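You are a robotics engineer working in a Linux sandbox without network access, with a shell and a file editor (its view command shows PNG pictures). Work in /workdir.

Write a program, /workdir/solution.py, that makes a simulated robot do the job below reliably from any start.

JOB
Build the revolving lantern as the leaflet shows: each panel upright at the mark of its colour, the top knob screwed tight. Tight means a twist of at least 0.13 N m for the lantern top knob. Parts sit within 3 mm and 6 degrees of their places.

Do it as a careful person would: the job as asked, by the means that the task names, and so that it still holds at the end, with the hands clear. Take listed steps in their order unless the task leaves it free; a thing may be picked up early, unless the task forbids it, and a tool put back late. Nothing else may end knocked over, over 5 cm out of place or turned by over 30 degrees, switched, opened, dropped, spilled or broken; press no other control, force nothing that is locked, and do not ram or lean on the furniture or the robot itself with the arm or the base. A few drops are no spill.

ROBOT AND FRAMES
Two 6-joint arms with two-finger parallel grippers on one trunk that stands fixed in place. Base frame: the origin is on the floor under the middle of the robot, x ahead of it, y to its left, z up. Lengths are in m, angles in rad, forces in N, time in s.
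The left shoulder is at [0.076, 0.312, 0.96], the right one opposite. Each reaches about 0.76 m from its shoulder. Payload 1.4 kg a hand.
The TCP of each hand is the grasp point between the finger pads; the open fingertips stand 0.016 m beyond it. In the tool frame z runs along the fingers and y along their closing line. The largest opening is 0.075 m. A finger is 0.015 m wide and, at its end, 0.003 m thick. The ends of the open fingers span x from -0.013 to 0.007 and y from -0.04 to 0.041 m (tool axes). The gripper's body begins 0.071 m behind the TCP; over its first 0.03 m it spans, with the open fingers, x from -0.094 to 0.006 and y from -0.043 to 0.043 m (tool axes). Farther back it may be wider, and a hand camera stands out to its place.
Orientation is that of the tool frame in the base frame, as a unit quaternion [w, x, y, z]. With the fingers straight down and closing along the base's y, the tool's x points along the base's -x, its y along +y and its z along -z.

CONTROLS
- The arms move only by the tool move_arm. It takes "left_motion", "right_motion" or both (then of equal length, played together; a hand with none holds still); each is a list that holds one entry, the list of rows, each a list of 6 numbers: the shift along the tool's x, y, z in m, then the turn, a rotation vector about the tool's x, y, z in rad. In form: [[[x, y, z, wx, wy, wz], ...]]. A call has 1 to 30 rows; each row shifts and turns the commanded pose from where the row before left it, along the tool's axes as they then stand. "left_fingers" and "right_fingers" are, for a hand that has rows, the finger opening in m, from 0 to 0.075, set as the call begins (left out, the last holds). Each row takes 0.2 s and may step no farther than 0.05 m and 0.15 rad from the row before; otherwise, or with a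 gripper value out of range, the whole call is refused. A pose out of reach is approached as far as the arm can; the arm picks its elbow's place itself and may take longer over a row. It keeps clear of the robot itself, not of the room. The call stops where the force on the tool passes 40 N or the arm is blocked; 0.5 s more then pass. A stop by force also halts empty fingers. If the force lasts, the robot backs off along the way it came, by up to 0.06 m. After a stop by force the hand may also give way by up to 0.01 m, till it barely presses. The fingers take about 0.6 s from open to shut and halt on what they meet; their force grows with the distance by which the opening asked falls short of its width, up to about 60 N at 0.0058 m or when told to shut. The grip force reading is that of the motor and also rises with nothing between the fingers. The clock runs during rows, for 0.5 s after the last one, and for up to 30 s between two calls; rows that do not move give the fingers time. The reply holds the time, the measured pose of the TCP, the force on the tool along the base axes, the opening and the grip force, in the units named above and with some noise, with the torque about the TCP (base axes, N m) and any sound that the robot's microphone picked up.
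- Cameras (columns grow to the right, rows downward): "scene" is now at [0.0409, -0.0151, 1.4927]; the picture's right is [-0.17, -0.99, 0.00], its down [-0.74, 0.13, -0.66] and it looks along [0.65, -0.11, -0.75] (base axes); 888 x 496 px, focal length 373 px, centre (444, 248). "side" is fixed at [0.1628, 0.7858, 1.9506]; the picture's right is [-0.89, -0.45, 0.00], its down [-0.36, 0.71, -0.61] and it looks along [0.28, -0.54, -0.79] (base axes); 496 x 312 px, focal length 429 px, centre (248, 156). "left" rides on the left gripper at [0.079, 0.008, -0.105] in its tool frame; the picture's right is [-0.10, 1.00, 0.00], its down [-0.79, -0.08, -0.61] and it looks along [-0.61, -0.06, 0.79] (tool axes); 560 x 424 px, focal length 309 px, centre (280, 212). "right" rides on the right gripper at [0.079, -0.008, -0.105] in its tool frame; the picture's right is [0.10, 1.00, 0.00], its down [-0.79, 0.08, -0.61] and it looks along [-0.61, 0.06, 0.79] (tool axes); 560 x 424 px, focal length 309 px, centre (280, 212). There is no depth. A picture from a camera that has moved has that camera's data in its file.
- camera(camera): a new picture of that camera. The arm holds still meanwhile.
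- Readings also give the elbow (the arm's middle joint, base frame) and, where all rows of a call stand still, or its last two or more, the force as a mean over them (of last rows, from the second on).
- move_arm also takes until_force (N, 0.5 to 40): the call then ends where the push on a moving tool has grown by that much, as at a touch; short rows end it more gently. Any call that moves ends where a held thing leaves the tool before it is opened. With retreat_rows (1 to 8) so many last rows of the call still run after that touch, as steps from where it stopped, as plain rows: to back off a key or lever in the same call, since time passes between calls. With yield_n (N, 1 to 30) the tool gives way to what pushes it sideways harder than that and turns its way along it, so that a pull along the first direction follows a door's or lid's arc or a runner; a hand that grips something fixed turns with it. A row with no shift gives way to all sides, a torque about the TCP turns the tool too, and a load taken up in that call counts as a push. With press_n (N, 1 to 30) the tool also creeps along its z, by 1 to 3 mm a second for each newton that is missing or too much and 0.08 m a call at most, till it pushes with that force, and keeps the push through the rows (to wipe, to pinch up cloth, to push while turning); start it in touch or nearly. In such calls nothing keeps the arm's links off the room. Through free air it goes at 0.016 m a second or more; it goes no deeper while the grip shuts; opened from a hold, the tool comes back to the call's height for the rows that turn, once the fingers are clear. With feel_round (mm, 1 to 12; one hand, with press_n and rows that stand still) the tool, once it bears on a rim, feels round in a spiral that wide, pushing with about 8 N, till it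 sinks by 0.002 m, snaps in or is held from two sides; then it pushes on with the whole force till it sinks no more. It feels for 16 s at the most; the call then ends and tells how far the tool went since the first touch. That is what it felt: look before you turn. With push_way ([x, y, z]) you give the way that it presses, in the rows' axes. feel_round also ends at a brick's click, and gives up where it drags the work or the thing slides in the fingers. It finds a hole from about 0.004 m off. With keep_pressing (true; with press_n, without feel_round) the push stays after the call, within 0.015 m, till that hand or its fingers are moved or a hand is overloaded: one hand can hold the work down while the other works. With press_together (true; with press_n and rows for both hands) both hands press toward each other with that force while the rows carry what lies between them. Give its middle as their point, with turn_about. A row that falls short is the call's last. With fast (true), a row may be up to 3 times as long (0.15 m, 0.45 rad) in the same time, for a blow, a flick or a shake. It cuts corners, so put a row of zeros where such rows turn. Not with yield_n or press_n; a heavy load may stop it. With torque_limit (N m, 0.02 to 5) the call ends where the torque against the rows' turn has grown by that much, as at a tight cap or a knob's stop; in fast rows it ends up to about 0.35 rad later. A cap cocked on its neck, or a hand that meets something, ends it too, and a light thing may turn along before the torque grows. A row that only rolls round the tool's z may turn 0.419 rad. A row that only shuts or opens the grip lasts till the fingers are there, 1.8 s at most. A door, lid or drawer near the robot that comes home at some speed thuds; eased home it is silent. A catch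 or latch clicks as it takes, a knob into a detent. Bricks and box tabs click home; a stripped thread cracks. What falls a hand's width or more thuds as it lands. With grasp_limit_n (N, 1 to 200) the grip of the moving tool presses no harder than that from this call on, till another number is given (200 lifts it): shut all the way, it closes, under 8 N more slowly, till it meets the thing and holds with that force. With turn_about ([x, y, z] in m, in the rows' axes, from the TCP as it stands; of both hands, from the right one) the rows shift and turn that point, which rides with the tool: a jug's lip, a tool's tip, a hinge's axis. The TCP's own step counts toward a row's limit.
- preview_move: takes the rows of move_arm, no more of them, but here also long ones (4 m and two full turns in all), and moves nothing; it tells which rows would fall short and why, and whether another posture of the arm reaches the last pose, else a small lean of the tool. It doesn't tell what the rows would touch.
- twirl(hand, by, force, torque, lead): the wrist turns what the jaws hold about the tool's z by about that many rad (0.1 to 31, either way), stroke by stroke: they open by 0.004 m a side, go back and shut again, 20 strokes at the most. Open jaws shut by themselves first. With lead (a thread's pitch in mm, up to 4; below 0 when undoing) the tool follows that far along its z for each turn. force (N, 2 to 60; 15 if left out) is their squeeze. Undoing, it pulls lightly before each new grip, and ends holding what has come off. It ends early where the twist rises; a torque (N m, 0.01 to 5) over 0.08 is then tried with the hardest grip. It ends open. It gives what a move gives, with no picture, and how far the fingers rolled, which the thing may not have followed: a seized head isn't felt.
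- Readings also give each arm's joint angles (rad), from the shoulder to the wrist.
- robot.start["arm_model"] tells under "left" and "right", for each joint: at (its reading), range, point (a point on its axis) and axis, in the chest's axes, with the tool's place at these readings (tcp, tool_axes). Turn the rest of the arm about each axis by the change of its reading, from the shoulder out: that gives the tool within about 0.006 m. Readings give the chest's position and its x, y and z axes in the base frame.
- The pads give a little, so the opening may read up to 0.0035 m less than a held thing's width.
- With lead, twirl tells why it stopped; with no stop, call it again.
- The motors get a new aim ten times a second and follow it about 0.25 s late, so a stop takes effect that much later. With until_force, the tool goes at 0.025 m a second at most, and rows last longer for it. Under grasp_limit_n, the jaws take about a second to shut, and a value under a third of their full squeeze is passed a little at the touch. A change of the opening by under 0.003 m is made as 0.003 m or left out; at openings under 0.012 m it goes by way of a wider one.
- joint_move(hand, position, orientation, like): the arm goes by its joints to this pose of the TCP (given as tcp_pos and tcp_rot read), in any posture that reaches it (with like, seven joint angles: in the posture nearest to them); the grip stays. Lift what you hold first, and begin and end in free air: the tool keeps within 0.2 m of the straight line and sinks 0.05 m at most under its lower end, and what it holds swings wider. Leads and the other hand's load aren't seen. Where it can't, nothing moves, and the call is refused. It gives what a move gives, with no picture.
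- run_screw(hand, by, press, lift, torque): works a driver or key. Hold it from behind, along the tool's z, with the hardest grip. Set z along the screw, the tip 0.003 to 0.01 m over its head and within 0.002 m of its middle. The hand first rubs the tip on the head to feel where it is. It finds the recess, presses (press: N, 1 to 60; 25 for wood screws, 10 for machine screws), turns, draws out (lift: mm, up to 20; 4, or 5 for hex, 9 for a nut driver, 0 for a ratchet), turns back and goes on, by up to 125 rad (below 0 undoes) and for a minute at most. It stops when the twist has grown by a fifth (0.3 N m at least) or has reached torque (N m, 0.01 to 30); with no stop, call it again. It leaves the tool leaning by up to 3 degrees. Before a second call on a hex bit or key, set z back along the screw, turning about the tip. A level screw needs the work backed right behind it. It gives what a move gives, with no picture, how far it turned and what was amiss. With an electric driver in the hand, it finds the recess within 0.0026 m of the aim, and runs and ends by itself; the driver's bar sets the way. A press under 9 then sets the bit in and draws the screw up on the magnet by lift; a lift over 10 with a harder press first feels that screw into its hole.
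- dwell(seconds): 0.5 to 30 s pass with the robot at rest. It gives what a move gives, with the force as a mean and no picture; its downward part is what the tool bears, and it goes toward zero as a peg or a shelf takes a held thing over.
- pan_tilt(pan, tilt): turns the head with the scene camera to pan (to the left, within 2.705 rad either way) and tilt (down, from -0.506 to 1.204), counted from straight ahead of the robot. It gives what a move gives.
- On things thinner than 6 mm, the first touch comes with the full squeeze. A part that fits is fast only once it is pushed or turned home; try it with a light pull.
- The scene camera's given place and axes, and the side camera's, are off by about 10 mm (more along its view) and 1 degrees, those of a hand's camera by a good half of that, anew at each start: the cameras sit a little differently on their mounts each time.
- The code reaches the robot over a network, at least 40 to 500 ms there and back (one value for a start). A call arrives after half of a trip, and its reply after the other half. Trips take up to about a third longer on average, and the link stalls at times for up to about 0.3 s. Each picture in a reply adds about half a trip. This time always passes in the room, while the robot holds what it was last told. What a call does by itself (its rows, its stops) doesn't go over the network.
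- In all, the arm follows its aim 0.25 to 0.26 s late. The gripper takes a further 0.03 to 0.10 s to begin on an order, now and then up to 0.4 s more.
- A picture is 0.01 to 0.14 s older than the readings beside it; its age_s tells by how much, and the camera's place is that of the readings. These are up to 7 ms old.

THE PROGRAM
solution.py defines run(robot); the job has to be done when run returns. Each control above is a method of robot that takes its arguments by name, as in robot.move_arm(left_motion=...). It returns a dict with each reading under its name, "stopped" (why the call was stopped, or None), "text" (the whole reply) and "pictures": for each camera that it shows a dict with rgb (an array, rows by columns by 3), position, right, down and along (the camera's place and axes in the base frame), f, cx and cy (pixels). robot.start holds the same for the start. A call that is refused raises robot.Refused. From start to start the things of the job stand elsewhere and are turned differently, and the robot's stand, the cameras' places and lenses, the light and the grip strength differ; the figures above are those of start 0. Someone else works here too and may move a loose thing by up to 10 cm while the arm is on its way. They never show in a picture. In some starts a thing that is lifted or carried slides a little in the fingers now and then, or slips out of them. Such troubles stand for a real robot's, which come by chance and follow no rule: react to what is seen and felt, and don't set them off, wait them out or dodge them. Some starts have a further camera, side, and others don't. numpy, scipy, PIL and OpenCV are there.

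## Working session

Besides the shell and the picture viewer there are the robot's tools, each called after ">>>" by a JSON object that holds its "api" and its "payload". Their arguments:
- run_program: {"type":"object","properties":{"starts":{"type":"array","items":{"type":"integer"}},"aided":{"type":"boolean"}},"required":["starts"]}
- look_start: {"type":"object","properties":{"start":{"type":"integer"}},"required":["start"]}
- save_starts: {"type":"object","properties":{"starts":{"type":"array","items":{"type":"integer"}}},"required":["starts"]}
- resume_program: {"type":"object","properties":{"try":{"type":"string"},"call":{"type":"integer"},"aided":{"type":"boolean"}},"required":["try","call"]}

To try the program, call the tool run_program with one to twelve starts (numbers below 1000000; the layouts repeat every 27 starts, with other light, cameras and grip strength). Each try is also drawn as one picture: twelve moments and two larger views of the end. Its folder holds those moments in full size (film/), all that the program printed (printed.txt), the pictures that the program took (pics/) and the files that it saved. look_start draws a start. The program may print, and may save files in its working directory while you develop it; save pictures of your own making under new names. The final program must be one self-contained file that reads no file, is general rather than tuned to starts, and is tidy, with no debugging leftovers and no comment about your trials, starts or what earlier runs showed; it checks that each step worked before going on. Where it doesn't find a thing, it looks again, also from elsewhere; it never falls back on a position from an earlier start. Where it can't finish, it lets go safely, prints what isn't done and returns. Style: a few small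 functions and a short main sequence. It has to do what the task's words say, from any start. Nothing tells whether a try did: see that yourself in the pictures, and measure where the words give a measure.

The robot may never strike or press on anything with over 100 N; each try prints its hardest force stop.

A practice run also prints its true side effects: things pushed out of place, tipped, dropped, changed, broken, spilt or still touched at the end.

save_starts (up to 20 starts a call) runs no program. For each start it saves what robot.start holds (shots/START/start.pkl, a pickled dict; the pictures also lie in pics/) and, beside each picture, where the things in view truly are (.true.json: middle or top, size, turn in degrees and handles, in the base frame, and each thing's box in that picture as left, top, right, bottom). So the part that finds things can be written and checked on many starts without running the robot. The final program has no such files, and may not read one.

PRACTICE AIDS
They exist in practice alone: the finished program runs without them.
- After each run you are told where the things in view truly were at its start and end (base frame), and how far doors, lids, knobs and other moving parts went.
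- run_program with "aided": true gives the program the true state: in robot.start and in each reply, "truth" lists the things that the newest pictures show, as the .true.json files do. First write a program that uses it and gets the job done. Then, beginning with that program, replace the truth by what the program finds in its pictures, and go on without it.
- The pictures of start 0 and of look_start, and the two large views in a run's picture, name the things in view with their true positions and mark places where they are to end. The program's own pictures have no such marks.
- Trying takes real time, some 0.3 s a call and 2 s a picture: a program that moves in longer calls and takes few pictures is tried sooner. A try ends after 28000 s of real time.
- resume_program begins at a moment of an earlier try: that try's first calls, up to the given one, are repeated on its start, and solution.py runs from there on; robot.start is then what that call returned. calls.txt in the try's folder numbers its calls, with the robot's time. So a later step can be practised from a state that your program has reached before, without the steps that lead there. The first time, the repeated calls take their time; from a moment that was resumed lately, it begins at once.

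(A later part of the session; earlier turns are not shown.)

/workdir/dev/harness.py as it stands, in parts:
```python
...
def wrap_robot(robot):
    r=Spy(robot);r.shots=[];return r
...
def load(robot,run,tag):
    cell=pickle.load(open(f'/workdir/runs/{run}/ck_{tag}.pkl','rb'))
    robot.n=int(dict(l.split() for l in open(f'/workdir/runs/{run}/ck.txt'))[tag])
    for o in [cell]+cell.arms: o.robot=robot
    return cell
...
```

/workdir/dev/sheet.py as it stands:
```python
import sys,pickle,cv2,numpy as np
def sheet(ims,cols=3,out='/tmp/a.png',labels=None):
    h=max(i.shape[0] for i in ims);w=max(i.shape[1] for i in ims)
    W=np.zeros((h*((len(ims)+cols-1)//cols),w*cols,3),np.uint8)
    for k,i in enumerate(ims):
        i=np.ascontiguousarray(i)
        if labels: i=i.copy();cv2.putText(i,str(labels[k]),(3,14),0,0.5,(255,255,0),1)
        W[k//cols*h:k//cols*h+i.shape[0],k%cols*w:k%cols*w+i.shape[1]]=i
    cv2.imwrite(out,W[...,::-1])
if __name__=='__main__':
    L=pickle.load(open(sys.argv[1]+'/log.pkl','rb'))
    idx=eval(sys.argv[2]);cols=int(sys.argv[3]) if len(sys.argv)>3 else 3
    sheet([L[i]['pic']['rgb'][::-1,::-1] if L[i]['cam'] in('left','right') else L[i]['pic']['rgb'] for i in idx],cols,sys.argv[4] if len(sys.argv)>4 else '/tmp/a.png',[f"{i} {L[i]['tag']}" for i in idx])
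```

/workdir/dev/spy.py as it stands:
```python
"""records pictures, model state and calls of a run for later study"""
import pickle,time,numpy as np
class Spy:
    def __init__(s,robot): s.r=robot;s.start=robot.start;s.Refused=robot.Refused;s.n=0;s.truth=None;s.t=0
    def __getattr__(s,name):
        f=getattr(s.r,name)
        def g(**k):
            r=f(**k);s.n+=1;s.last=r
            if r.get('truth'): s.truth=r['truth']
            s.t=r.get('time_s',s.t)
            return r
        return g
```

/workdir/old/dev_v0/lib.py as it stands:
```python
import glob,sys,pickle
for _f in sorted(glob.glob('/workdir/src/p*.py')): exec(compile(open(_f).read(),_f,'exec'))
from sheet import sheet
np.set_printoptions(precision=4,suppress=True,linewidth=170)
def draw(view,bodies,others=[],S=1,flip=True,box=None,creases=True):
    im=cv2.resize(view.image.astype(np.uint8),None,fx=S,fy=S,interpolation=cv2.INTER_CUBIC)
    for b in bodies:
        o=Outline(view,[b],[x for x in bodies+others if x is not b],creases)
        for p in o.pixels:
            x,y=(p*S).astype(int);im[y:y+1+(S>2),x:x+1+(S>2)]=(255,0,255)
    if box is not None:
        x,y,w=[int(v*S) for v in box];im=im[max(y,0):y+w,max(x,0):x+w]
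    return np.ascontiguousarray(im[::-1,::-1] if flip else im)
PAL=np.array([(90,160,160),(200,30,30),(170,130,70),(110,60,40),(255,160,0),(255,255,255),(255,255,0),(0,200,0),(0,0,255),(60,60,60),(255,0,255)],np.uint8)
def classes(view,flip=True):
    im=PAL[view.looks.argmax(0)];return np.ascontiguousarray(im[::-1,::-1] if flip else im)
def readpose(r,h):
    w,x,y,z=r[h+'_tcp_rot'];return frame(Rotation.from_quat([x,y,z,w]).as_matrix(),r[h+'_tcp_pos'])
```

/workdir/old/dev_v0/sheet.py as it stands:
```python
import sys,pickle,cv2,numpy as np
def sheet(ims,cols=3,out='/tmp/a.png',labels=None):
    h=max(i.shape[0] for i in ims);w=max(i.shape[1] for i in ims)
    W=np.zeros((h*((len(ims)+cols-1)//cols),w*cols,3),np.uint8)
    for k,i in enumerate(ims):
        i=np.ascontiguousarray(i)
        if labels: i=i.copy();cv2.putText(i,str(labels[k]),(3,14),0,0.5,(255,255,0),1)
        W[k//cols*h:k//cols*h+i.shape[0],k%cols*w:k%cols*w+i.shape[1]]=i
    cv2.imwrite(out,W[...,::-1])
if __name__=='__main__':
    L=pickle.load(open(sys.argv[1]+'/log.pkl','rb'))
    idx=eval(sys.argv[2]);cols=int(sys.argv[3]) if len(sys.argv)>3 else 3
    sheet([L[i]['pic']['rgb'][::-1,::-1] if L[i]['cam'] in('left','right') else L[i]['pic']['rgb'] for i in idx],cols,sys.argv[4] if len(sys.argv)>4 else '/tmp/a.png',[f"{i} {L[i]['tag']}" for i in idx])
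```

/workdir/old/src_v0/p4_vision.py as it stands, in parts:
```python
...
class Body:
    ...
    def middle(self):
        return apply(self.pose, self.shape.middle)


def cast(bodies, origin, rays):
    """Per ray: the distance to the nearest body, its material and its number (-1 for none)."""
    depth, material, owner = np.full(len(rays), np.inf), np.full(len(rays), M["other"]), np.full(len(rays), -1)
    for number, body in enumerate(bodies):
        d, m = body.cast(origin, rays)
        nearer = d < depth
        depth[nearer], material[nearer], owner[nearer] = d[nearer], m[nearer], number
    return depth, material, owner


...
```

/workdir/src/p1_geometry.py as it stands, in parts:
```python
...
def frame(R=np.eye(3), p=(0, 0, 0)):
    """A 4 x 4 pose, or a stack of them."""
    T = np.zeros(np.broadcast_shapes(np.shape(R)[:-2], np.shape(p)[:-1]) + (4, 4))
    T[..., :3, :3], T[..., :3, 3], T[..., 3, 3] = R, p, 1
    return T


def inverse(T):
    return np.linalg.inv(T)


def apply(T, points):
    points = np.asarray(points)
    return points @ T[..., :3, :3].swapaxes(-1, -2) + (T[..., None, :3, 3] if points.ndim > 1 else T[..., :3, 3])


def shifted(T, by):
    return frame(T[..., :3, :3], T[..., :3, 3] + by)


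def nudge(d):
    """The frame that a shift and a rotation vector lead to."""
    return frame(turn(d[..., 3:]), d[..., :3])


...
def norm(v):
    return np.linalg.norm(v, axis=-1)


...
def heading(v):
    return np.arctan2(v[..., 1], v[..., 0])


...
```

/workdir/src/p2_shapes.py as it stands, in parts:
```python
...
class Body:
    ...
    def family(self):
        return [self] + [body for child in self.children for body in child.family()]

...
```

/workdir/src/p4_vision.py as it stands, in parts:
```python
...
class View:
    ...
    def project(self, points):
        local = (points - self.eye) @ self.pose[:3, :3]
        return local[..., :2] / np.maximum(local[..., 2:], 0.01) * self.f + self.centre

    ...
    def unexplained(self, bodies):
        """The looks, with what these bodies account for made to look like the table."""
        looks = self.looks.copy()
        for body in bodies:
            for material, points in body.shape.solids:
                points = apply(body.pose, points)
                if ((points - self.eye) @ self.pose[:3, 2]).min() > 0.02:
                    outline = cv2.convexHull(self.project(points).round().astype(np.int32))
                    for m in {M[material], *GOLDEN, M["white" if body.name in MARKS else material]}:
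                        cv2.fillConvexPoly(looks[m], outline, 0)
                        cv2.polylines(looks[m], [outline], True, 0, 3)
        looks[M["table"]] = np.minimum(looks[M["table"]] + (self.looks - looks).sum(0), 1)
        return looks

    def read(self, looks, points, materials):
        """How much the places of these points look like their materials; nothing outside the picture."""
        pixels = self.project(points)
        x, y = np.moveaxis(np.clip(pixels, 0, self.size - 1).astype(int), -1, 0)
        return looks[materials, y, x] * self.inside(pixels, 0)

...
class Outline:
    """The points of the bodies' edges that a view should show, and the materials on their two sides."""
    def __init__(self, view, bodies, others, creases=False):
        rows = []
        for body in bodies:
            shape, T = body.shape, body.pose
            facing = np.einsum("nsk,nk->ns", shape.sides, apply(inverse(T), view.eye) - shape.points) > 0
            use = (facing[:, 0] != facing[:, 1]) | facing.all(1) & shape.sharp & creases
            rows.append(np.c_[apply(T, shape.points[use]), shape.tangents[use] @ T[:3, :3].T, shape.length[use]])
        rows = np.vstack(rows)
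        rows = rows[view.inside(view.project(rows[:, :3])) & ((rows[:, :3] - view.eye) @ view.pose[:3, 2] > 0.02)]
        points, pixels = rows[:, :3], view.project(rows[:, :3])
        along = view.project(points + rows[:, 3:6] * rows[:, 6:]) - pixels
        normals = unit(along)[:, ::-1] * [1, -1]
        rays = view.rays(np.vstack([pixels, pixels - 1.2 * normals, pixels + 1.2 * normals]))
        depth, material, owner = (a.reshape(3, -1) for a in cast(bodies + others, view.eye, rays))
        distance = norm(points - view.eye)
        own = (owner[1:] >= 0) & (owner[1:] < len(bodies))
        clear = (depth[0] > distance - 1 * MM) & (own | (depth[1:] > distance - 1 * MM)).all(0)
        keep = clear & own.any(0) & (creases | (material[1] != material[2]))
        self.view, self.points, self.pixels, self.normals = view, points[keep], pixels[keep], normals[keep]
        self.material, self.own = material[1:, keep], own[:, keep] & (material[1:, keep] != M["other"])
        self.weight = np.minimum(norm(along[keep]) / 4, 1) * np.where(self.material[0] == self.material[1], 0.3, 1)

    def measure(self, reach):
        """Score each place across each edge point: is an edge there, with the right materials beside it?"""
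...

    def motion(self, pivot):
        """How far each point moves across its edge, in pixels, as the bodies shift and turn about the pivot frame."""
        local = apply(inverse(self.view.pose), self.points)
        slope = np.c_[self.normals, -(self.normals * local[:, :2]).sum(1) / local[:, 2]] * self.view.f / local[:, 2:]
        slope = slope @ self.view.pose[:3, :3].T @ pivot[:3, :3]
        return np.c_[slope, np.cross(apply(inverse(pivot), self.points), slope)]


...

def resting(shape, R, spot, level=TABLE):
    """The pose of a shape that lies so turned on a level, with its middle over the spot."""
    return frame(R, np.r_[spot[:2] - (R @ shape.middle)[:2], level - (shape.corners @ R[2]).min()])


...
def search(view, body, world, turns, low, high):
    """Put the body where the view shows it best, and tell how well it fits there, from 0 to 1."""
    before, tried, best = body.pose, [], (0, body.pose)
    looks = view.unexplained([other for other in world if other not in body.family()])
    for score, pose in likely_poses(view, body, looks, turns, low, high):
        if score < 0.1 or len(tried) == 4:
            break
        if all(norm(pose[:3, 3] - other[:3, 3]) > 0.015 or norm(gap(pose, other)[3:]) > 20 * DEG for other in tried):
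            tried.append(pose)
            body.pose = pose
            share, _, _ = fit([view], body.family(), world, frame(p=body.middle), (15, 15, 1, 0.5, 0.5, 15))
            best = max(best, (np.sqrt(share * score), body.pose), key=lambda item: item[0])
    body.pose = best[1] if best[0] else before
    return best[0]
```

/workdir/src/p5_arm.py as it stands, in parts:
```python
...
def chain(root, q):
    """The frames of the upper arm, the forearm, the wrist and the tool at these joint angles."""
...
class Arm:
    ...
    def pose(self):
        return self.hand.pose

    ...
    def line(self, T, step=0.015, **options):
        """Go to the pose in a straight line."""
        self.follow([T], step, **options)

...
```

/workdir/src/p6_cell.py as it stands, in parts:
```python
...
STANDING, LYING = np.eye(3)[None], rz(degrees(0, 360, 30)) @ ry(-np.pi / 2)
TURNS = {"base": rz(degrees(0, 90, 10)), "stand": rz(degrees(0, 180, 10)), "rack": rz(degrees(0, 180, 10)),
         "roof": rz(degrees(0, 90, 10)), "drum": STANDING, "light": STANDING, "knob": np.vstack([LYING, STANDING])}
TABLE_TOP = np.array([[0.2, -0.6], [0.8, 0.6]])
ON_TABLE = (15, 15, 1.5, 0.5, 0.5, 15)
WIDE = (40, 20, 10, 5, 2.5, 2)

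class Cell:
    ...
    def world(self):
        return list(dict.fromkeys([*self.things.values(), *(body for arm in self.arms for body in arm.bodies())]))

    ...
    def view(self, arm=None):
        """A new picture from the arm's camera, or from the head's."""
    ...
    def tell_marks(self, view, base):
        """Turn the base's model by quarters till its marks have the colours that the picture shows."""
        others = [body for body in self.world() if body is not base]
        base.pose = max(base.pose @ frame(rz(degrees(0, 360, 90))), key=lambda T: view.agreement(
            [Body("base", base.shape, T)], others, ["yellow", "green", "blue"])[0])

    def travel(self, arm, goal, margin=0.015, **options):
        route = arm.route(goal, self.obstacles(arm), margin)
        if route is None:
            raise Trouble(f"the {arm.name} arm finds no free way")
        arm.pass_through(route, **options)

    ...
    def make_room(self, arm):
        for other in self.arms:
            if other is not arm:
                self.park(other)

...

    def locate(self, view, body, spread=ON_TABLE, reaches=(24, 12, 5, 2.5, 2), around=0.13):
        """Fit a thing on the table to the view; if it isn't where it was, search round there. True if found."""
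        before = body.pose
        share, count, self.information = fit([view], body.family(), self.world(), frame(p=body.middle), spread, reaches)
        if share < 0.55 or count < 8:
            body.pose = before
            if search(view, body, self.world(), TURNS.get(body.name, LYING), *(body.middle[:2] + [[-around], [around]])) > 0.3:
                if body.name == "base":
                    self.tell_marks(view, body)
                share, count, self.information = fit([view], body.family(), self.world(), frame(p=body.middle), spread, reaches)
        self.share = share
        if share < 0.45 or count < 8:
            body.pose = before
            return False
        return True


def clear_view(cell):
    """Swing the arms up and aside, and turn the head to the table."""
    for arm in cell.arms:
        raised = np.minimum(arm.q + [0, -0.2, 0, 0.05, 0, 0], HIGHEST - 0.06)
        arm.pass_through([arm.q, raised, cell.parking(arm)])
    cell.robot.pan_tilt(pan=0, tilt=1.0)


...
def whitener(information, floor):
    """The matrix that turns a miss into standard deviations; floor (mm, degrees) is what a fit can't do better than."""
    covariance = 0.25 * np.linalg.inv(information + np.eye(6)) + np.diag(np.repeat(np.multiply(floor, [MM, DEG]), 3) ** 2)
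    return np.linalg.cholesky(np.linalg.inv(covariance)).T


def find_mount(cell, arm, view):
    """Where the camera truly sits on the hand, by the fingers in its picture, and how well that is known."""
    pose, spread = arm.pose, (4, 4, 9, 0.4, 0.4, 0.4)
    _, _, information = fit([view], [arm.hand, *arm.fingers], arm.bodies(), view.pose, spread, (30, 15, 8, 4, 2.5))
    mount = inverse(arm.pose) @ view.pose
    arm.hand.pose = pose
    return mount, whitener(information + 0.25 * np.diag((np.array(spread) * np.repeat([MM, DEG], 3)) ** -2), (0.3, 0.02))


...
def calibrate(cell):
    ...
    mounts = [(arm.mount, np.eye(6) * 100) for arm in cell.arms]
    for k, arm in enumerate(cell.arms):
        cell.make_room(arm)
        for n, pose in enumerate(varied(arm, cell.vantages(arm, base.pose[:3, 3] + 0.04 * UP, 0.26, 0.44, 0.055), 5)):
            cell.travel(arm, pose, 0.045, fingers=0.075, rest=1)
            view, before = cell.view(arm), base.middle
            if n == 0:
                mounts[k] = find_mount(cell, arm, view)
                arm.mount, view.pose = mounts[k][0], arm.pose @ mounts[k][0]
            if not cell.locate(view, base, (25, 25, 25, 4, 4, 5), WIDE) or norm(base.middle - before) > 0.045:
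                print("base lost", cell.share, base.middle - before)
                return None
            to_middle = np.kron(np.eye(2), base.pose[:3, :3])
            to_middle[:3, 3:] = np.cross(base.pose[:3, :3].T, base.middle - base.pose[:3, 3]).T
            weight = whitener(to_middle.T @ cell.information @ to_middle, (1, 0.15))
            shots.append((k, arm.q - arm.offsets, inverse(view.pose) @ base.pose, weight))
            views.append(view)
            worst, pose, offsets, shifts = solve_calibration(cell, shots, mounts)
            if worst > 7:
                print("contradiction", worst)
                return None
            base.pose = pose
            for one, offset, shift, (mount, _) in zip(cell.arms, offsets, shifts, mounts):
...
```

>>> {"api": "resume_program", "payload": {"try": "012_start27", "call": 28}}

```text
start 27: the program ran to its end; ended at 178 s after 103 calls; force stops 0; side effects: none; picture: runs/013_start27/film.png
truly, at the start (base frame, m): lantern base middle [0.485, 0.062, 0.83], turned -62.0 degrees; battery tea light middle [0.353, -0.097, 0.755], turned 109.0 degrees; paper fish drum middle [0.589, -0.144, 0.774], turned -162.0 degrees; grooved post middle [0.438, 0.391, 0.824], turned -72.0 degrees; grooved post middle [0.453, 0.345, 0.824], turned -72.0 degrees; grooved post middle [0.468, 0.3, 0.824], turned -72.0 degrees; grooved post middle [0.482, 0.254, 0.824], turned -72.0 degrees; carp panel middle [0.553, -0.344, 0.805], turned -97.0 degrees; moon panel middle [0.404, -0.325, 0.805], turned -97.0 degrees; lotus panel middle [0.5, -0.337, 0.805], turned -97.0 degrees; boat panel middle [0.454, -0.331, 0.805], turned -97.0 degrees; lantern roof middle [0.71, 0.321, 0.752], turned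 -47.0 degrees; lantern top knob middle [0.448, -0.138, 0.753], turned -6.0 degrees; post block middle [0.46, 0.323, 0.752], turned -72.0 degrees; slotted block middle [0.477, -0.334, 0.753], turned -97.0 degrees
truly, at the end (base frame, m): lantern base middle [0.485, 0.062, 0.83], turned -62.0 degrees; battery tea light middle [0.353, -0.097, 0.755], turned 109.0 degrees; paper fish drum middle [0.589, -0.144, 0.774], turned -162.0 degrees; grooved post middle [0.438, 0.391, 0.824], turned -72.0 degrees; grooved post middle [0.453, 0.345, 0.824], turned -72.0 degrees; grooved post middle [0.468, 0.3, 0.824], turned -72.0 degrees; grooved post middle [0.482, 0.254, 0.824], turned -72.0 degrees; carp panel middle [0.553, -0.344, 0.805], turned -97.0 degrees; moon panel middle [0.404, -0.325, 0.805], turned -97.0 degrees; lotus panel middle [0.5, -0.337, 0.805], turned -97.0 degrees; boat panel middle [0.454, -0.331, 0.805], turned -97.0 degrees; lantern roof middle [0.71, 0.321, 0.752], turned -47.0 degrees; lantern top knob middle [0.448, -0.138, 0.753], turned -6.0 degrees; post block middle [0.46, 0.323, 0.752], turned -72.0 degrees; slotted block middle [0.477, -0.334, 0.753], turned -97.0 degrees
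```

```bash
cd /workdir; cat > /tmp/t3.py <<'E'
import pickle,numpy as np,cv2
out=pickle.load(open('/workdir/runs/013_start27/play.pkl','rb'))
im=np.full((600,1800,3),255,np.uint8)
for k,log in enumerate(out):
    C=np.array([l[0] for l in log])*1e3;Q=np.array([l[1] for l in log])*1e3
    E=(C-Q)[1:];D=np.diff(Q,axis=0);dw=(np.diff(C,axis=0)==0).all(1)
    for j in range(6):
        ox,oy=150+300*j,150+300*k
        cv2.line(im,(ox-140,oy),(ox+140,oy),(200,200,200));cv2.line(im,(ox,oy-140),(ox,oy+140),(200,200,200))
        for t in(-10,-5,5,10): cv2.line(im,(ox-5,oy-12*t),(ox+5,oy-12*t),(0,0,0));cv2.line(im,(ox+7*t,oy-5),(ox+7*t,oy+5),(0,0,0))
        for d,e,w in zip(D[:,j],E[:,j],dw): cv2.circle(im,(int(ox+7*d),int(oy-12*e)),3,(0,0,255) if w else (255,0,0),-1)
    print(np.round(D[dw],1))
cv2.imwrite('/tmp/a.png',im)
E
python3 /tmp/t3.py
```

```text
[[-0.6 -0.2  0.2 -0.1  0.1 -0.6]
 [-0.   1.3 -5.   1.7  2.  -0. ]
 [ 0.   0.   0.   0.   0.   0. ]
 [ 0.2 -0.7  1.  -1.3 -0.1  0.2]
 [-2.7  0.9 -2.9  2.   0.2 -0.7]]
[[-0.3  0.2 -0.6  0.4  0.1 -0.2]
 [-0.1  0.6 -0.2 -0.4  0.  -0.1]
 [ 0.2  0.3 -0.7  0.4 -0.1  0.2]
 [-0.4  0.4 -0.8  0.4 -0.9  3.3]
 [ 0.2 -3.2  4.4 -5.2 -0.1  2.1]]
```

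View /tmp/a.png

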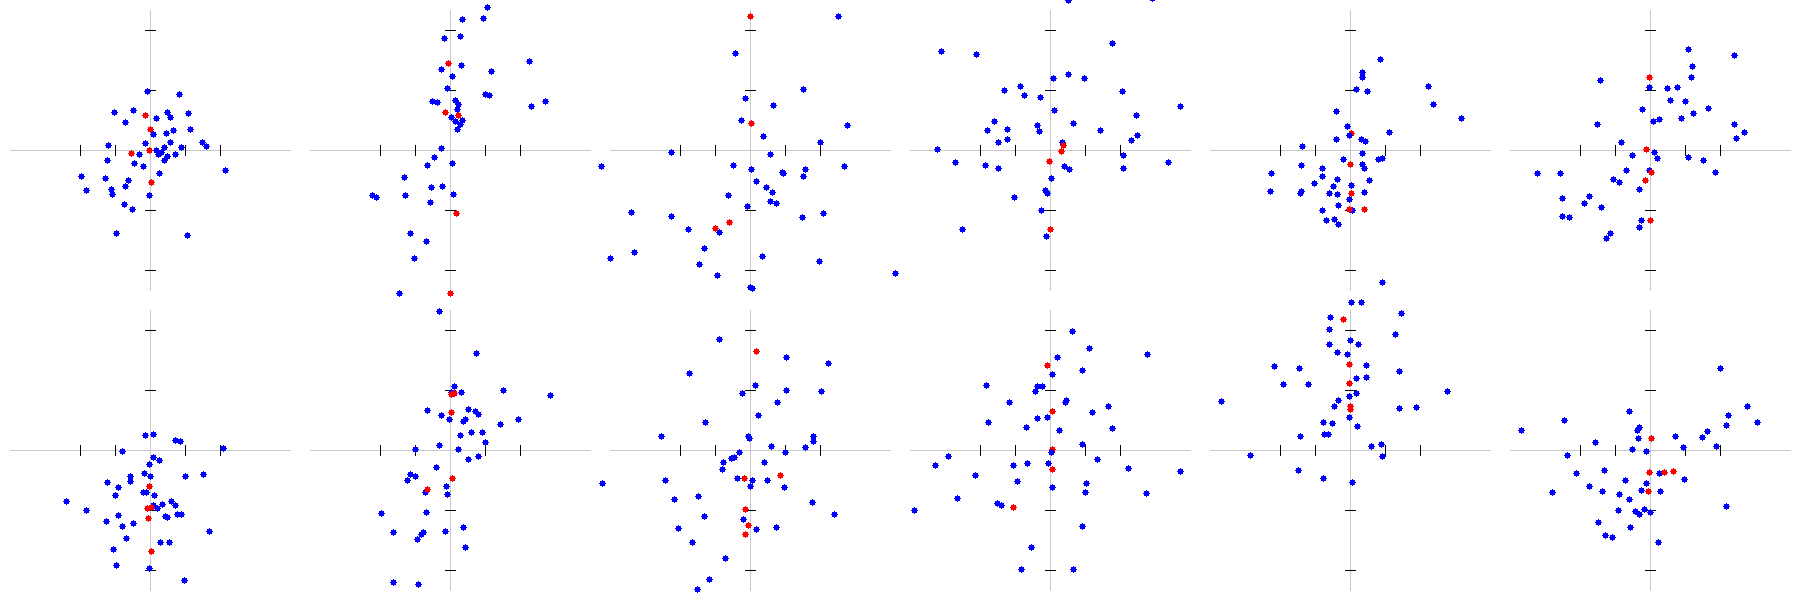

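```bash
cd /workdir; cat > /tmp/t3.py <<'E'
import sys;sys.path.insert(0,'/workdir/dev')
from lib import *
out=pickle.load(open('/workdir/runs/013_start27/play.pkl','rb'))
np.set_printoptions(precision=1,suppress=True,linewidth=200,formatter={'float':lambda x:f'{x:5.1f}'})
for k,log in enumerate(out[:1]):
    root=np.array([0.06,-0.3 if k==0 else 0.3,0.96])
    C=np.array([l[0] for l in log]);Q=np.array([l[1] for l in log])
    A=chain(root,C)[-1];B=chain(root,Q)[-1]
    for i in range(1,32):
        print(i,'dcmd',(A[i,:3,3]-A[i-1,:3,3])*1e3,'err',(B[i,:3,3]-A[i,:3,3])*1e3,'rot',gap(A[i],B[i])[3:]*1e3,'dC',(C[i]-C[i-1])*1e3,'dQ',(Q[i]-Q[i-1])*1e3)
E
python3 /tmp/t3.py
```

```text
1 dcmd [ -7.5  -8.7  -9.9] err [  1.7   1.9   1.7] rot [ -0.4 -16.3   5.9] dC [ -1.4  14.3  15.6  24.2  -3.7 -23.2] dQ [ -0.6   6.0   2.4  14.7  -1.8 -12.6]
2 dcmd [  1.6   3.6   5.3] err [ -0.4  -1.2  -3.7] rot [ -3.4   4.7  -2.7] dC [  3.0 -16.7   3.7 -15.2   0.9  10.8] dQ [  1.0  -6.4   9.9 -10.5   2.0  -0.0]
3 dcmd [  7.3   1.7   2.4] err [ -2.0  -1.3  -1.2] rot [ -3.5   4.7  -3.7] dC [ -8.1   8.2 -19.7  -5.5  -1.8   3.9] dQ [ -5.9   1.1 -19.9   1.8  -2.3   5.0]
4 dcmd [-11.1  -6.7  -7.1] err [  1.5   0.8   1.3] rot [ -3.5  -8.3  -0.9] dC [  5.2   0.2  25.0  21.6  -1.7  -1.7] dQ [  2.9   1.5  13.9  18.6   0.3  -1.0]
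5 dcmd [  5.4   3.7   4.6] err [ -1.3  -1.1  -1.2] rot [ -1.3   1.4  -0.0] dC [  0.9   0.1 -17.2  -5.2  -3.2  -6.8] dQ [  3.0  -1.7  -4.7  -6.6  -7.0  -4.0]
6 dcmd [ -3.7  -3.9 -11.7] err [  0.9  -0.8   4.8] rot [  0.5 -10.3  -2.8] dC [ -2.5  17.6  21.2  -9.0   1.8  -1.9] dQ [ -5.0   8.6  10.1  -0.6   2.0  -7.0]
7 dcmd [  2.6   1.6  10.8] err [ -1.2  -2.6  -2.9] rot [ -5.9  10.6  -3.6] dC [  1.4 -18.8 -16.1  12.4  -7.7   8.2] dQ [ -0.4  -2.7  -8.8  10.5  -3.4   5.6]
8 dcmd [  0.5  -0.5  -6.2] err [  1.4  -0.3   3.2] rot [  3.1  -8.2   2.6] dC [ -6.1  11.9   7.9 -13.0  13.0 -11.3] dQ [ -3.5   1.7  -1.2 -13.5   5.6  -2.4]
9 dcmd [  0.0   0.0   0.0] err [  1.5  -0.5   3.2] rot [  3.1  -8.2   2.6] dC [  0.0   0.0   0.0   0.0   0.0   0.0] dQ [ -0.6  -0.2   0.2  -0.1   0.1  -0.6]
10 dcmd [  1.3  -1.8   9.5] err [ -1.5  -0.7  -4.5] rot [ -4.9  12.0  -2.0] dC [  1.8 -21.4  -7.3  14.7 -16.1  -5.5] dQ [  4.5  -5.1  -0.4  12.5 -11.4  -7.6]
11 dcmd [  1.3   4.0  -0.4] err [ -1.1  -1.7  -2.0] rot [  0.5   6.9  -7.7] dC [  2.0   6.2  -6.6  -7.9   4.6  17.8] dQ [  2.0  -2.3  -4.4  -7.3  -0.0  12.0]
12 dcmd [ -0.6   0.0  -7.8] err [ -0.2  -1.2   3.2] rot [  6.3  -5.4  -8.2] dC [ -2.5  17.8   5.5  -9.5   6.6   5.1] dQ [ -0.9   5.4   3.0  -7.3   1.7   6.1]
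13 dcmd [ -3.0  -0.5  -3.3] err [  0.7  -0.1   2.1] rot [  5.4  -7.6  -3.1] dC [  2.5   6.8   2.7   5.5   1.3   7.3] dQ [  2.0  11.4   1.0   0.7   2.5  12.1]
14 dcmd [ -1.7   0.6   5.3] err [  0.7  -1.0  -2.8] rot [  2.1   6.1   9.5] dC [  6.5 -18.4   5.2   2.3  -3.3 -10.1] dQ [  2.5  -3.4   3.0   3.4  -0.4  -1.5]
15 dcmd [  0.6  -4.4  -2.2] err [ -0.0   1.6  -0.3] rot [ -4.4  -5.0   1.4] dC [ -6.4   6.6  -0.9   8.7  -8.3  -1.1] dQ [ -2.2  -1.2   0.3   4.9  -1.7  -5.2]
16 dcmd [ -1.3   8.9   0.5] err [ -2.4  -3.1  -0.4] rot [  2.6   1.2  -4.5] dC [  9.2  12.3 -19.8   3.0  23.1  10.1] dQ [  7.5  -0.6  -1.1   2.7  15.9   2.5]
17 dcmd [  0.9  -9.8  -3.5] err [ -1.6   2.6   2.5] rot [ -2.9  -6.0  -4.8] dC [-12.4  -6.6  23.3  -5.2 -15.8 -20.0] dQ [ -4.8   0.3   1.9   2.8 -11.3 -12.9]
18 dcmd [  2.0   6.0   3.7] err [ -2.4  -1.6  -1.5] rot [ -3.5   5.4  -6.1] dC [  7.8  -1.2 -12.5  -5.7  -0.7  14.0] dQ [  0.9   0.8   0.1  -8.9   0.2   6.0]
19 dcmd [  0.0   0.0   0.0] err [ -1.8  -0.7  -0.7] rot [ -5.3   3.2  -6.1] dC [  0.0   0.0   0.0   0.0   0.0   0.0] dQ [ -0.0   1.3  -5.0   1.7   2.0  -0.0]
20 dcmd [  3.9  -2.6  -1.5] err [ -2.1   0.3  -0.0] rot [ -1.8   1.3  -1.3] dC [-12.4  -1.3   8.3 -15.9   8.2 -24.1] dQ [ -9.1  -2.4   7.5 -16.0   4.0 -16.1]
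21 dcmd [ -5.0   2.2   1.7] err [  0.8  -1.0  -1.5] rot [  1.7  -0.0   3.6] dC [ 11.9  -8.6   4.9   6.4  -0.2   6.8] dQ [  5.5  -3.3   3.7   0.6  -1.9   5.5]
22 dcmd [  0.3  -4.5   0.4] err [ -1.1  -0.0  -1.7] rot [ -4.4   5.6  -2.8] dC [ -5.0  -2.0   0.7   9.9 -11.6   3.5] dQ [ -1.5   0.5  -2.4  16.9  -7.1   0.5]
23 dcmd [  3.7   9.6   9.0] err [ -0.2  -2.5  -3.0] rot [ -0.8  12.2   1.5] dC [  9.3  -8.9 -21.3  -8.0   7.6   6.9] dQ [  4.3  -5.6 -21.3  -5.1   4.7   6.2]
24 dcmd [ -2.8  -3.3  -6.6] err [  0.9   0.6   1.1] rot [  1.4  -7.4  -3.0] dC [ -3.7  12.0   7.8   5.0   3.6   0.8] dQ [  1.3   1.2   8.0  -4.2   2.2   1.3]
25 dcmd [ -1.9  -1.1   0.2] err [  1.5   0.7   0.8] rot [  3.7  -4.4   2.5] dC [  1.8  -4.6   5.3   3.6   0.6  -9.6] dQ [  1.6   0.4  -0.6   7.3  -1.9  -4.4]
26 dcmd [  3.4  -1.9  -2.8] err [ -1.4   2.0   1.4] rot [ -4.4  -3.9  -6.3] dC [ -7.3  18.9 -15.7   8.4  -9.7  17.6] dQ [ -2.5  13.7 -11.2  10.5  -2.9  13.5]
27 dcmd [  2.1  -1.1   5.4] err [ -1.1   1.3  -2.9] rot [ -3.8  12.3  -1.9] dC [ -4.1 -19.0   6.2  -7.3  -1.8  -6.5] dQ [ -5.3  -1.5  -2.1  -0.5  -3.9  -3.3]
28 dcmd [ -3.9   2.5  -1.9] err [  0.9   0.5  -1.5] rot [ -1.6   7.3   7.6] dC [ 11.2  -5.7  15.7 -11.9   2.1  -5.5] dQ [  5.8  -7.2  12.7 -12.5   1.8  -1.3]
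29 dcmd [  0.0   0.0   0.0] err [  0.9   0.5  -1.5] rot [ -1.6   7.3   7.6] dC [  0.0   0.0   0.0   0.0   0.0   0.0] dQ [  0.0   0.0   0.0   0.0   0.0   0.0]
30 dcmd [ -0.8  -3.7 -10.3] err [ -0.3   1.9   2.5] rot [ -2.5  -5.3  -7.8] dC [ -5.5  27.3   1.5   2.7  -5.0  13.0] dQ [ -0.0  11.7   7.7  -0.3  -4.0   3.0]
31 dcmd [ -0.2   1.9   9.3] err [ -0.3  -1.6  -2.4] rot [ -0.3   7.0   7.7] dC [  4.8 -18.0 -11.9  16.0   3.7 -18.0] dQ [ -2.3 -10.4  -3.1  11.6   1.8  -9.3]
```

```bash
cd /workdir; cat > solution.py <<'E'
import sys;sys.path.insert(0,'/workdir/dev')
from harness import *
def run(robot):
    robot=wrap_robot(robot)
    c=load(robot,'012_start27','cal');out=[]
    for a,tilt,roll,p in [(c.arms[1],15,40,[0.36,-0.06,0.99]),(c.arms[0],30,0,[0.36,0.08,0.97])]:
        T=frame(rz(heading(p-a.root)+roll*DEG)@ry(np.pi-tilt*DEG),p);c.make_room(a);c.travel(a,T)
        tip=apply(inverse(T),np.array(p)-0.11*UP);R=rz(heading(p-a.root))
        for rep,(step,rows) in enumerate([(2,1),(2,1),(4,1),(4,4),(8,2)]):
            a.line(shifted(T,0.02*UP));log=[]
            for i in range(8):
                G=shifted(T,-i*step*MM*UP);a.line(G,step*MM/rows*1.01 if i else 0.01)
                log.append((apply(a.pose,tip)-apply(G,tip))@R*1e3)
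            print(a.name,step,rows,'\n',np.array(log).T.round(1))
E
```

```text
(no output)
```

>>> {"api": "resume_program", "payload": {"try": "012_start27", "call": 28}}

```text
start 27: the program ran to its end; ended at 175 s after 93 calls; force stops 0; side effects: none; picture: runs/014_start27/film.png
truly, at the start (base frame, m): lantern base middle [0.485, 0.062, 0.83], turned -62.0 degrees; battery tea light middle [0.353, -0.097, 0.755], turned 109.0 degrees; paper fish drum middle [0.589, -0.144, 0.774], turned -162.0 degrees; grooved post middle [0.438, 0.391, 0.824], turned -72.0 degrees; grooved post middle [0.453, 0.345, 0.824], turned -72.0 degrees; grooved post middle [0.468, 0.3, 0.824], turned -72.0 degrees; grooved post middle [0.482, 0.254, 0.824], turned -72.0 degrees; carp panel middle [0.553, -0.344, 0.805], turned -97.0 degrees; moon panel middle [0.404, -0.325, 0.805], turned -97.0 degrees; lotus panel middle [0.5, -0.337, 0.805], turned -97.0 degrees; boat panel middle [0.454, -0.331, 0.805], turned -97.0 degrees; lantern roof middle [0.71, 0.321, 0.752], turned -47.0 degrees; lantern top knob middle [0.448, -0.138, 0.753], turned -6.0 degrees; post block middle [0.46, 0.323, 0.752], turned -72.0 degrees; slotted block middle [0.477, -0.334, 0.753], turned -97.0 degrees
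truly, at the end (base frame, m): lantern base middle [0.485, 0.062, 0.83], turned -62.0 degrees; battery tea light middle [0.353, -0.097, 0.755], turned 109.0 degrees; paper fish drum middle [0.589, -0.144, 0.774], turned -162.0 degrees; grooved post middle [0.438, 0.391, 0.824], turned -72.0 degrees; grooved post middle [0.453, 0.345, 0.824], turned -72.0 degrees; grooved post middle [0.468, 0.3, 0.824], turned -72.0 degrees; grooved post middle [0.482, 0.254, 0.824], turned -72.0 degrees; carp panel middle [0.553, -0.344, 0.805], turned -97.0 degrees; moon panel middle [0.404, -0.325, 0.805], turned -97.0 degrees; lotus panel middle [0.5, -0.337, 0.805], turned -97.0 degrees; boat panel middle [0.454, -0.331, 0.805], turned -97.0 degrees; lantern roof middle [0.71, 0.321, 0.752], turned -47.0 degrees; lantern top knob middle [0.448, -0.138, 0.753], turned -6.0 degrees; post block middle [0.46, 0.323, 0.752], turned -72.0 degrees; slotted block middle [0.477, -0.334, 0.753], turned -97.0 degrees
right 2 1 
 [[ 0.1 -0.6 -0.8 -0.7 -0.9 -1.  -0.4 -0.1]
 [ 1.7  0.8  0.6  0.6  0.4  0.2 -0.2  0.2]
 [-0.2 -0.9 -1.1 -0.4 -1.   0.1  0.   0.2]]
right 2 1 
 [[-0.4  0.3  0.2 -0.2 -0.4 -1.3 -0.9  0.1]
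 [ 0.7  1.4  0.6  1.   1.2  1.4  0.3  0.8]
 [-1.   0.3  0.3 -0.2 -0.2  0.5  0.4  0.4]]
right 4 1 
 [[-0.6 -0.7 -0.3  0.5  1.4  1.7  1.5  1.4]
 [ 0.5  0.9  0.9  1.1  1.   0.4  1.1  1.4]
 [ 0.7  0.9 -0.3  0.9  1.5  1.7  0.2  0. ]]
right 4 4 
 [[-0.1 -1.2 -0.5 -0.4 -0.1 -1.  -1.1 -0.7]
 [ 1.5  0.9  0.5  1.1  0.6  0.4 -0.3 -0.2]
 [-0.6 -1.1 -0.7 -1.   0.  -1.4 -2.6 -2. ]]
right 8 2 
 [[-1.  -0.6 -0.2  0.1 -0.2 -0.9 -0.4  0.9]
 [ 0.1 -0.1  0.9 -0.2  0.3 -0.  -0.5  0.3]
 [-4.  -2.5 -2.3 -2.4 -1.3 -1.1 -0.6  0.2]]
left 2 1 
 [[-1.3 -1.2 -0.6  0.4  0.4 -1.1 -1.5 -1. ]
 [-0.2 -0.2  0.3 -0.4  0.2 -0.2 -0.1 -0.2]
 [ 0.6  1.3  1.6  1.6  1.9  0.5  1.4  2.1]]
left 2 1 
 [[-1.2 -1.9 -1.6 -1.6 -0.7 -0.7 -1.1 -1.6]
 [-0.5 -1.  -0.6 -0.5 -0.9 -0.9 -0.7 -1.1]
 [-0.1 -0.7 -0.1  0.7  1.1  2.   1.6  0.9]]
left 4 1 
 [[-3.6 -2.5 -2.9 -1.9 -1.5 -2.  -1.8 -3. ]
 [-0.5 -0.6 -0.7 -0.9 -1.5 -1.5 -0.4 -1. ]
 [-1.1 -0.6  0.6  1.9  3.   2.2  1.6  1.6]]
left 4 4 
 [[-1.4 -2.  -0.9 -2.6 -0.9 -1.3 -1.  -1.4]
 [-1.1 -0.3 -0.8 -0.9 -0.7 -0.5 -0.7 -0.7]
 [ 0.5  1.6  1.1  0.7  1.8  2.2  1.8  0.9]]
left 8 2 
 [[-2.9 -2.8 -1.8 -2.6 -1.5 -1.9 -1.3 -2.2]
 [-0.9 -0.5  0.3 -0.6 -0.2 -0.4 -0.5 -0.5]
 [-0.4  0.7  1.4  1.6  1.9  1.7  1.5  1.6]]
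```

```bash
cd /workdir; python3 - <<'E'
p='src/p4_vision.py';s=open(p).read()
s=s.replace('''        for body in bodies:
            shape, T = body.shape, body.pose
            facing''','''        for number, body in enumerate(bodies):
            shape, T = body.shape, body.pose
            facing''')
s=s.replace('''            rows.append(np.c_[apply(T, shape.points[use]), shape.tangents[use] @ T[:3, :3].T, shape.length[use]])
''','''            ways = shape.tangents[use] * shape.length[use, None]
            rows.append(np.c_[apply(T, shape.points[use]), ways @ T[:3, :3].T, np.full(use.sum(), number)])
''')
s=s.replace("along = view.project(points + rows[:, 3:6] * rows[:, 6:]) - pixels","along = view.project(points + rows[:, 3:6]) - pixels")
s=s.replace('''        self.material, self.own = material[1:, keep]''','''        self.bodies, self.number = bodies, rows[keep, 6].astype(int)
        self.material, self.own = material[1:, keep]''')
a=s.index('    def motion(self, pivot)');b=s.index('def resting')
s=s[:a]+'''    def motion(self, play):
        """How far each point moves across its edge, in pixels, as the play's thing shifts and turns."""
        local = apply(inverse(self.view.pose), self.points)
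        slope = np.c_[self.normals, -(self.normals * local[:, :2]).sum(1) / local[:, 2]] * self.view.f / local[:, 2:]
        slope = slope @ self.view.pose[:3, :3].T @ play.pivot[:3, :3]
        moved = np.array([(body in play.bodies()) - (play.thing is self.view) for body in self.bodies])
        return np.c_[slope, np.cross(apply(inverse(play.pivot), self.points), slope)] * moved[self.number, None]


class Play(namedtuple("Play", "thing pivot spread")):
    """How far a body with all on it, or a view, may be off along and about the pivot frame's axes (mm, degrees)."""

    def bodies(self):
        return self.thing.family() if isinstance(self.thing, Body) else []


class Match(namedtuple("Match", "found shown information")):
    """Per body, how much of its edges a fit has found and how much should show; and how well the plays are known."""

    def share(self, *bodies):
        return sum(self.found[body] for body in bodies) / (self.count(*bodies) + 1)

    def count(self, *bodies):
        return sum(self.shown[body] for body in bodies)


def fit(views, plays, world, reaches=(12, 5, 2.5, 2), fixed=()):
    """Move things within their plays till their edges, and those of the fixed bodies, lie on the views' edges."""
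    bodies = list(dict.fromkeys([*fixed, *(body for play in plays for body in play.bodies())]))
    others = [body for body in world if body not in bodies]
    prior = np.diag(np.ravel([play.spread * np.repeat([MM, DEG], 3) for play in plays]) ** -2)
    so_far, found, shown, information = np.zeros(len(prior)), [0] * len(bodies), [0] * len(bodies), 0 * prior
    for reach in reaches:
        outlines = [o for o in (Outline(v, bodies, others, creases=reach <= 2) for v in views) if len(o.points)]
        if not outlines:
            break
        for outline in outlines:
            outline.measure(reach)
        J = np.vstack([np.hstack([outline.motion(play) for play in plays]) for outline in outlines])
        offsets, scores, weight, number = (np.concatenate([getattr(outline, name) for outline in outlines])
                                           for name in ("offsets", "scores", "weight", "number"))
        d = np.zeros(len(prior))
        for width in np.geomspace(reach * 0.6, max(reach * 0.12, 0.5), 8):
            vote = scores ** 2 * np.exp(-0.5 * ((offsets - (J @ d)[:, None]) / width) ** 2)
            w = weight * vote.sum(1) / (vote.sum(1) + 0.05) / max(width, 0.7) ** 2
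            aim = (vote * offsets).sum(1) / (vote.sum(1) + 1e-9)
            information = J.T @ (J * w[:, None])
            d = np.linalg.solve(information + prior, J.T @ (w * aim) - prior @ so_far)
        hit = ((scores > 0.15) & (np.abs(offsets - (J @ d)[:, None]) < 1)).any(1)
        found, shown = np.bincount(number, weight * hit, len(bodies)), np.bincount(number, weight, len(bodies))
        so_far += d
        for play, step in zip(plays, d.reshape(-1, 6)):
            play.thing.pose = play.pivot @ nudge(step) @ inverse(play.pivot) @ play.thing.pose
    return Match(dict(zip(bodies, found)), dict(zip(bodies, shown)), information)


def on_table(body, spread=(15, 15, 1.5, 0.5, 0.5, 15)):
    return Play(body, frame(p=body.middle), spread)


'''+s[b:]
s=s.replace('''            share, _, _ = fit([view], body.family(), world, frame(p=body.middle), (15, 15, 1, 0.5, 0.5, 15))
''','''            share = fit([view], [on_table(body)], world).share(*body.family())
''')
open(p,'w').write(s)

p='src/p6_cell.py';s=open(p).read()
a=s.index('    def locate(self');b=s.index('def clear_view')
s=s[:a]+'''    def locate(self, view, body, spread=(15, 15, 1.5, 0.5, 0.5, 15), reaches=WIDE[1:]):
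        """Fit a thing on the table to the view; if it isn't where it was, search round there. The match, or None."""
        before = body.pose
        for searching in (False, True):
            if searching:
                corners = body.middle[:2] + [[-0.13], [0.13]]
                if search(view, body, self.world(), TURNS.get(body.name, LYING), *corners) < 0.3:
                    break
                if body.name == "base":
                    self.tell_marks(view, body)
            match = fit([view], [on_table(body, spread)], self.world(), reaches)
            self.share = match.share(*body.family())
            if match.share(*body.family()) > (0.45 if searching else 0.55) and match.count(*body.family()) > 12:
                return match
            body.pose = before
        body.pose = before
        return None


'''+s[b:]
s=s.replace("ON_TABLE = (15, 15, 1.5, 0.5, 0.5, 15)\n","")
s=s.replace('''    pose, spread = arm.pose, (4, 4, 9, 0.4, 0.4, 0.4)
    _, _, information = fit([view], [arm.hand, *arm.fingers], arm.bodies(), view.pose, spread, (30, 15, 8, 4, 2.5))
    mount = inverse(arm.pose) @ view.pose
    arm.hand.pose = pose
    return mount, whitener(information + 0.25 * np.diag((np.array(spread) * np.repeat([MM, DEG], 3)) ** -2), (0.3, 0.02))
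''','''    play = Play(view, view.pose, (4, 4, 9, 0.4, 0.4, 0.4))
    match = fit([view], [play], arm.bodies(), (30, 15, 8, 4, 2.5), fixed=arm.fingers)
    prior = np.diag((play.spread * np.repeat([MM, DEG], 3)) ** -2)
    return inverse(arm.pose) @ view.pose, whitener(match.information + prior / 4, (0.3, 0.02))
''')
s=s.replace('''            if not cell.locate(view, base, (25, 25, 25, 4, 4, 5), WIDE) or norm(base.middle - before) > 0.045:
''','''            match = cell.locate(view, base, (25, 25, 25, 4, 4, 5), WIDE)
            if not match or norm(base.middle - before) > 0.045:
''')
s=s.replace("@ cell.information @","@ match.information @")
s=s.replace('''                arm.mount, view.pose = mounts[k][0], arm.pose @ mounts[k][0]
''','''                arm.mount = mounts[k][0]
''')
open(p,'w').write(s)
E
cat dev/t_survey.py
```

```text
from lib import *
class R:
    def camera(s,camera): return s.start
ims=[]
for s in eval(sys.argv[1]):
    r=R();r.start=pickle.load(open(f'/workdir/shots/{s}/start.pkl' if len(sys.argv)<3 else f'/workdir/runs/007_start{s}/parked.pkl','rb'))
    c=Cell(r);c.things={};v=c.view();t=time.time();T={b.name:b for b in truth_bodies(s)};out=[]
    for n in TURNS:
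        q=c.discover(v,n)
        if n in c.things:
            b=c.things[n];e=norm((b.middle-T[n].middle)[:2])*1e3
            per={'base':360,'roof':90,'rack':180,'stand':180}.get(n)
            a=wrap(heading(b.pose[:3,0])-heading(T[n].pose[:3,0]),per*DEG)/DEG if per else wrap(heading(b.pose[:3,2])-heading(T[n].pose[:3,2]))/DEG if n=='knob' else 0
            out.append(f"{n} {q:.2f} {e:3.0f}mm "+('!!' if e>45 or (abs(a)>20 and n!='knob') else '  '))
        else: out.append(f"{n} {q:.2f} MISSING   ")
    ok=all(norm(c.things[k].middle-T[k].middle)<.035 for k in MARKS if k in c.things)
    print(s,*out,ok,f'{time.time()-t:.0f}s',flush=True)
    ims.append(draw(v,list(c.things.values()),[b for a in c.arms for b in a.bodies()],flip=False))
    cv2.imwrite(f'/tmp/sv{s}.png',ims[-1][...,::-1])
```

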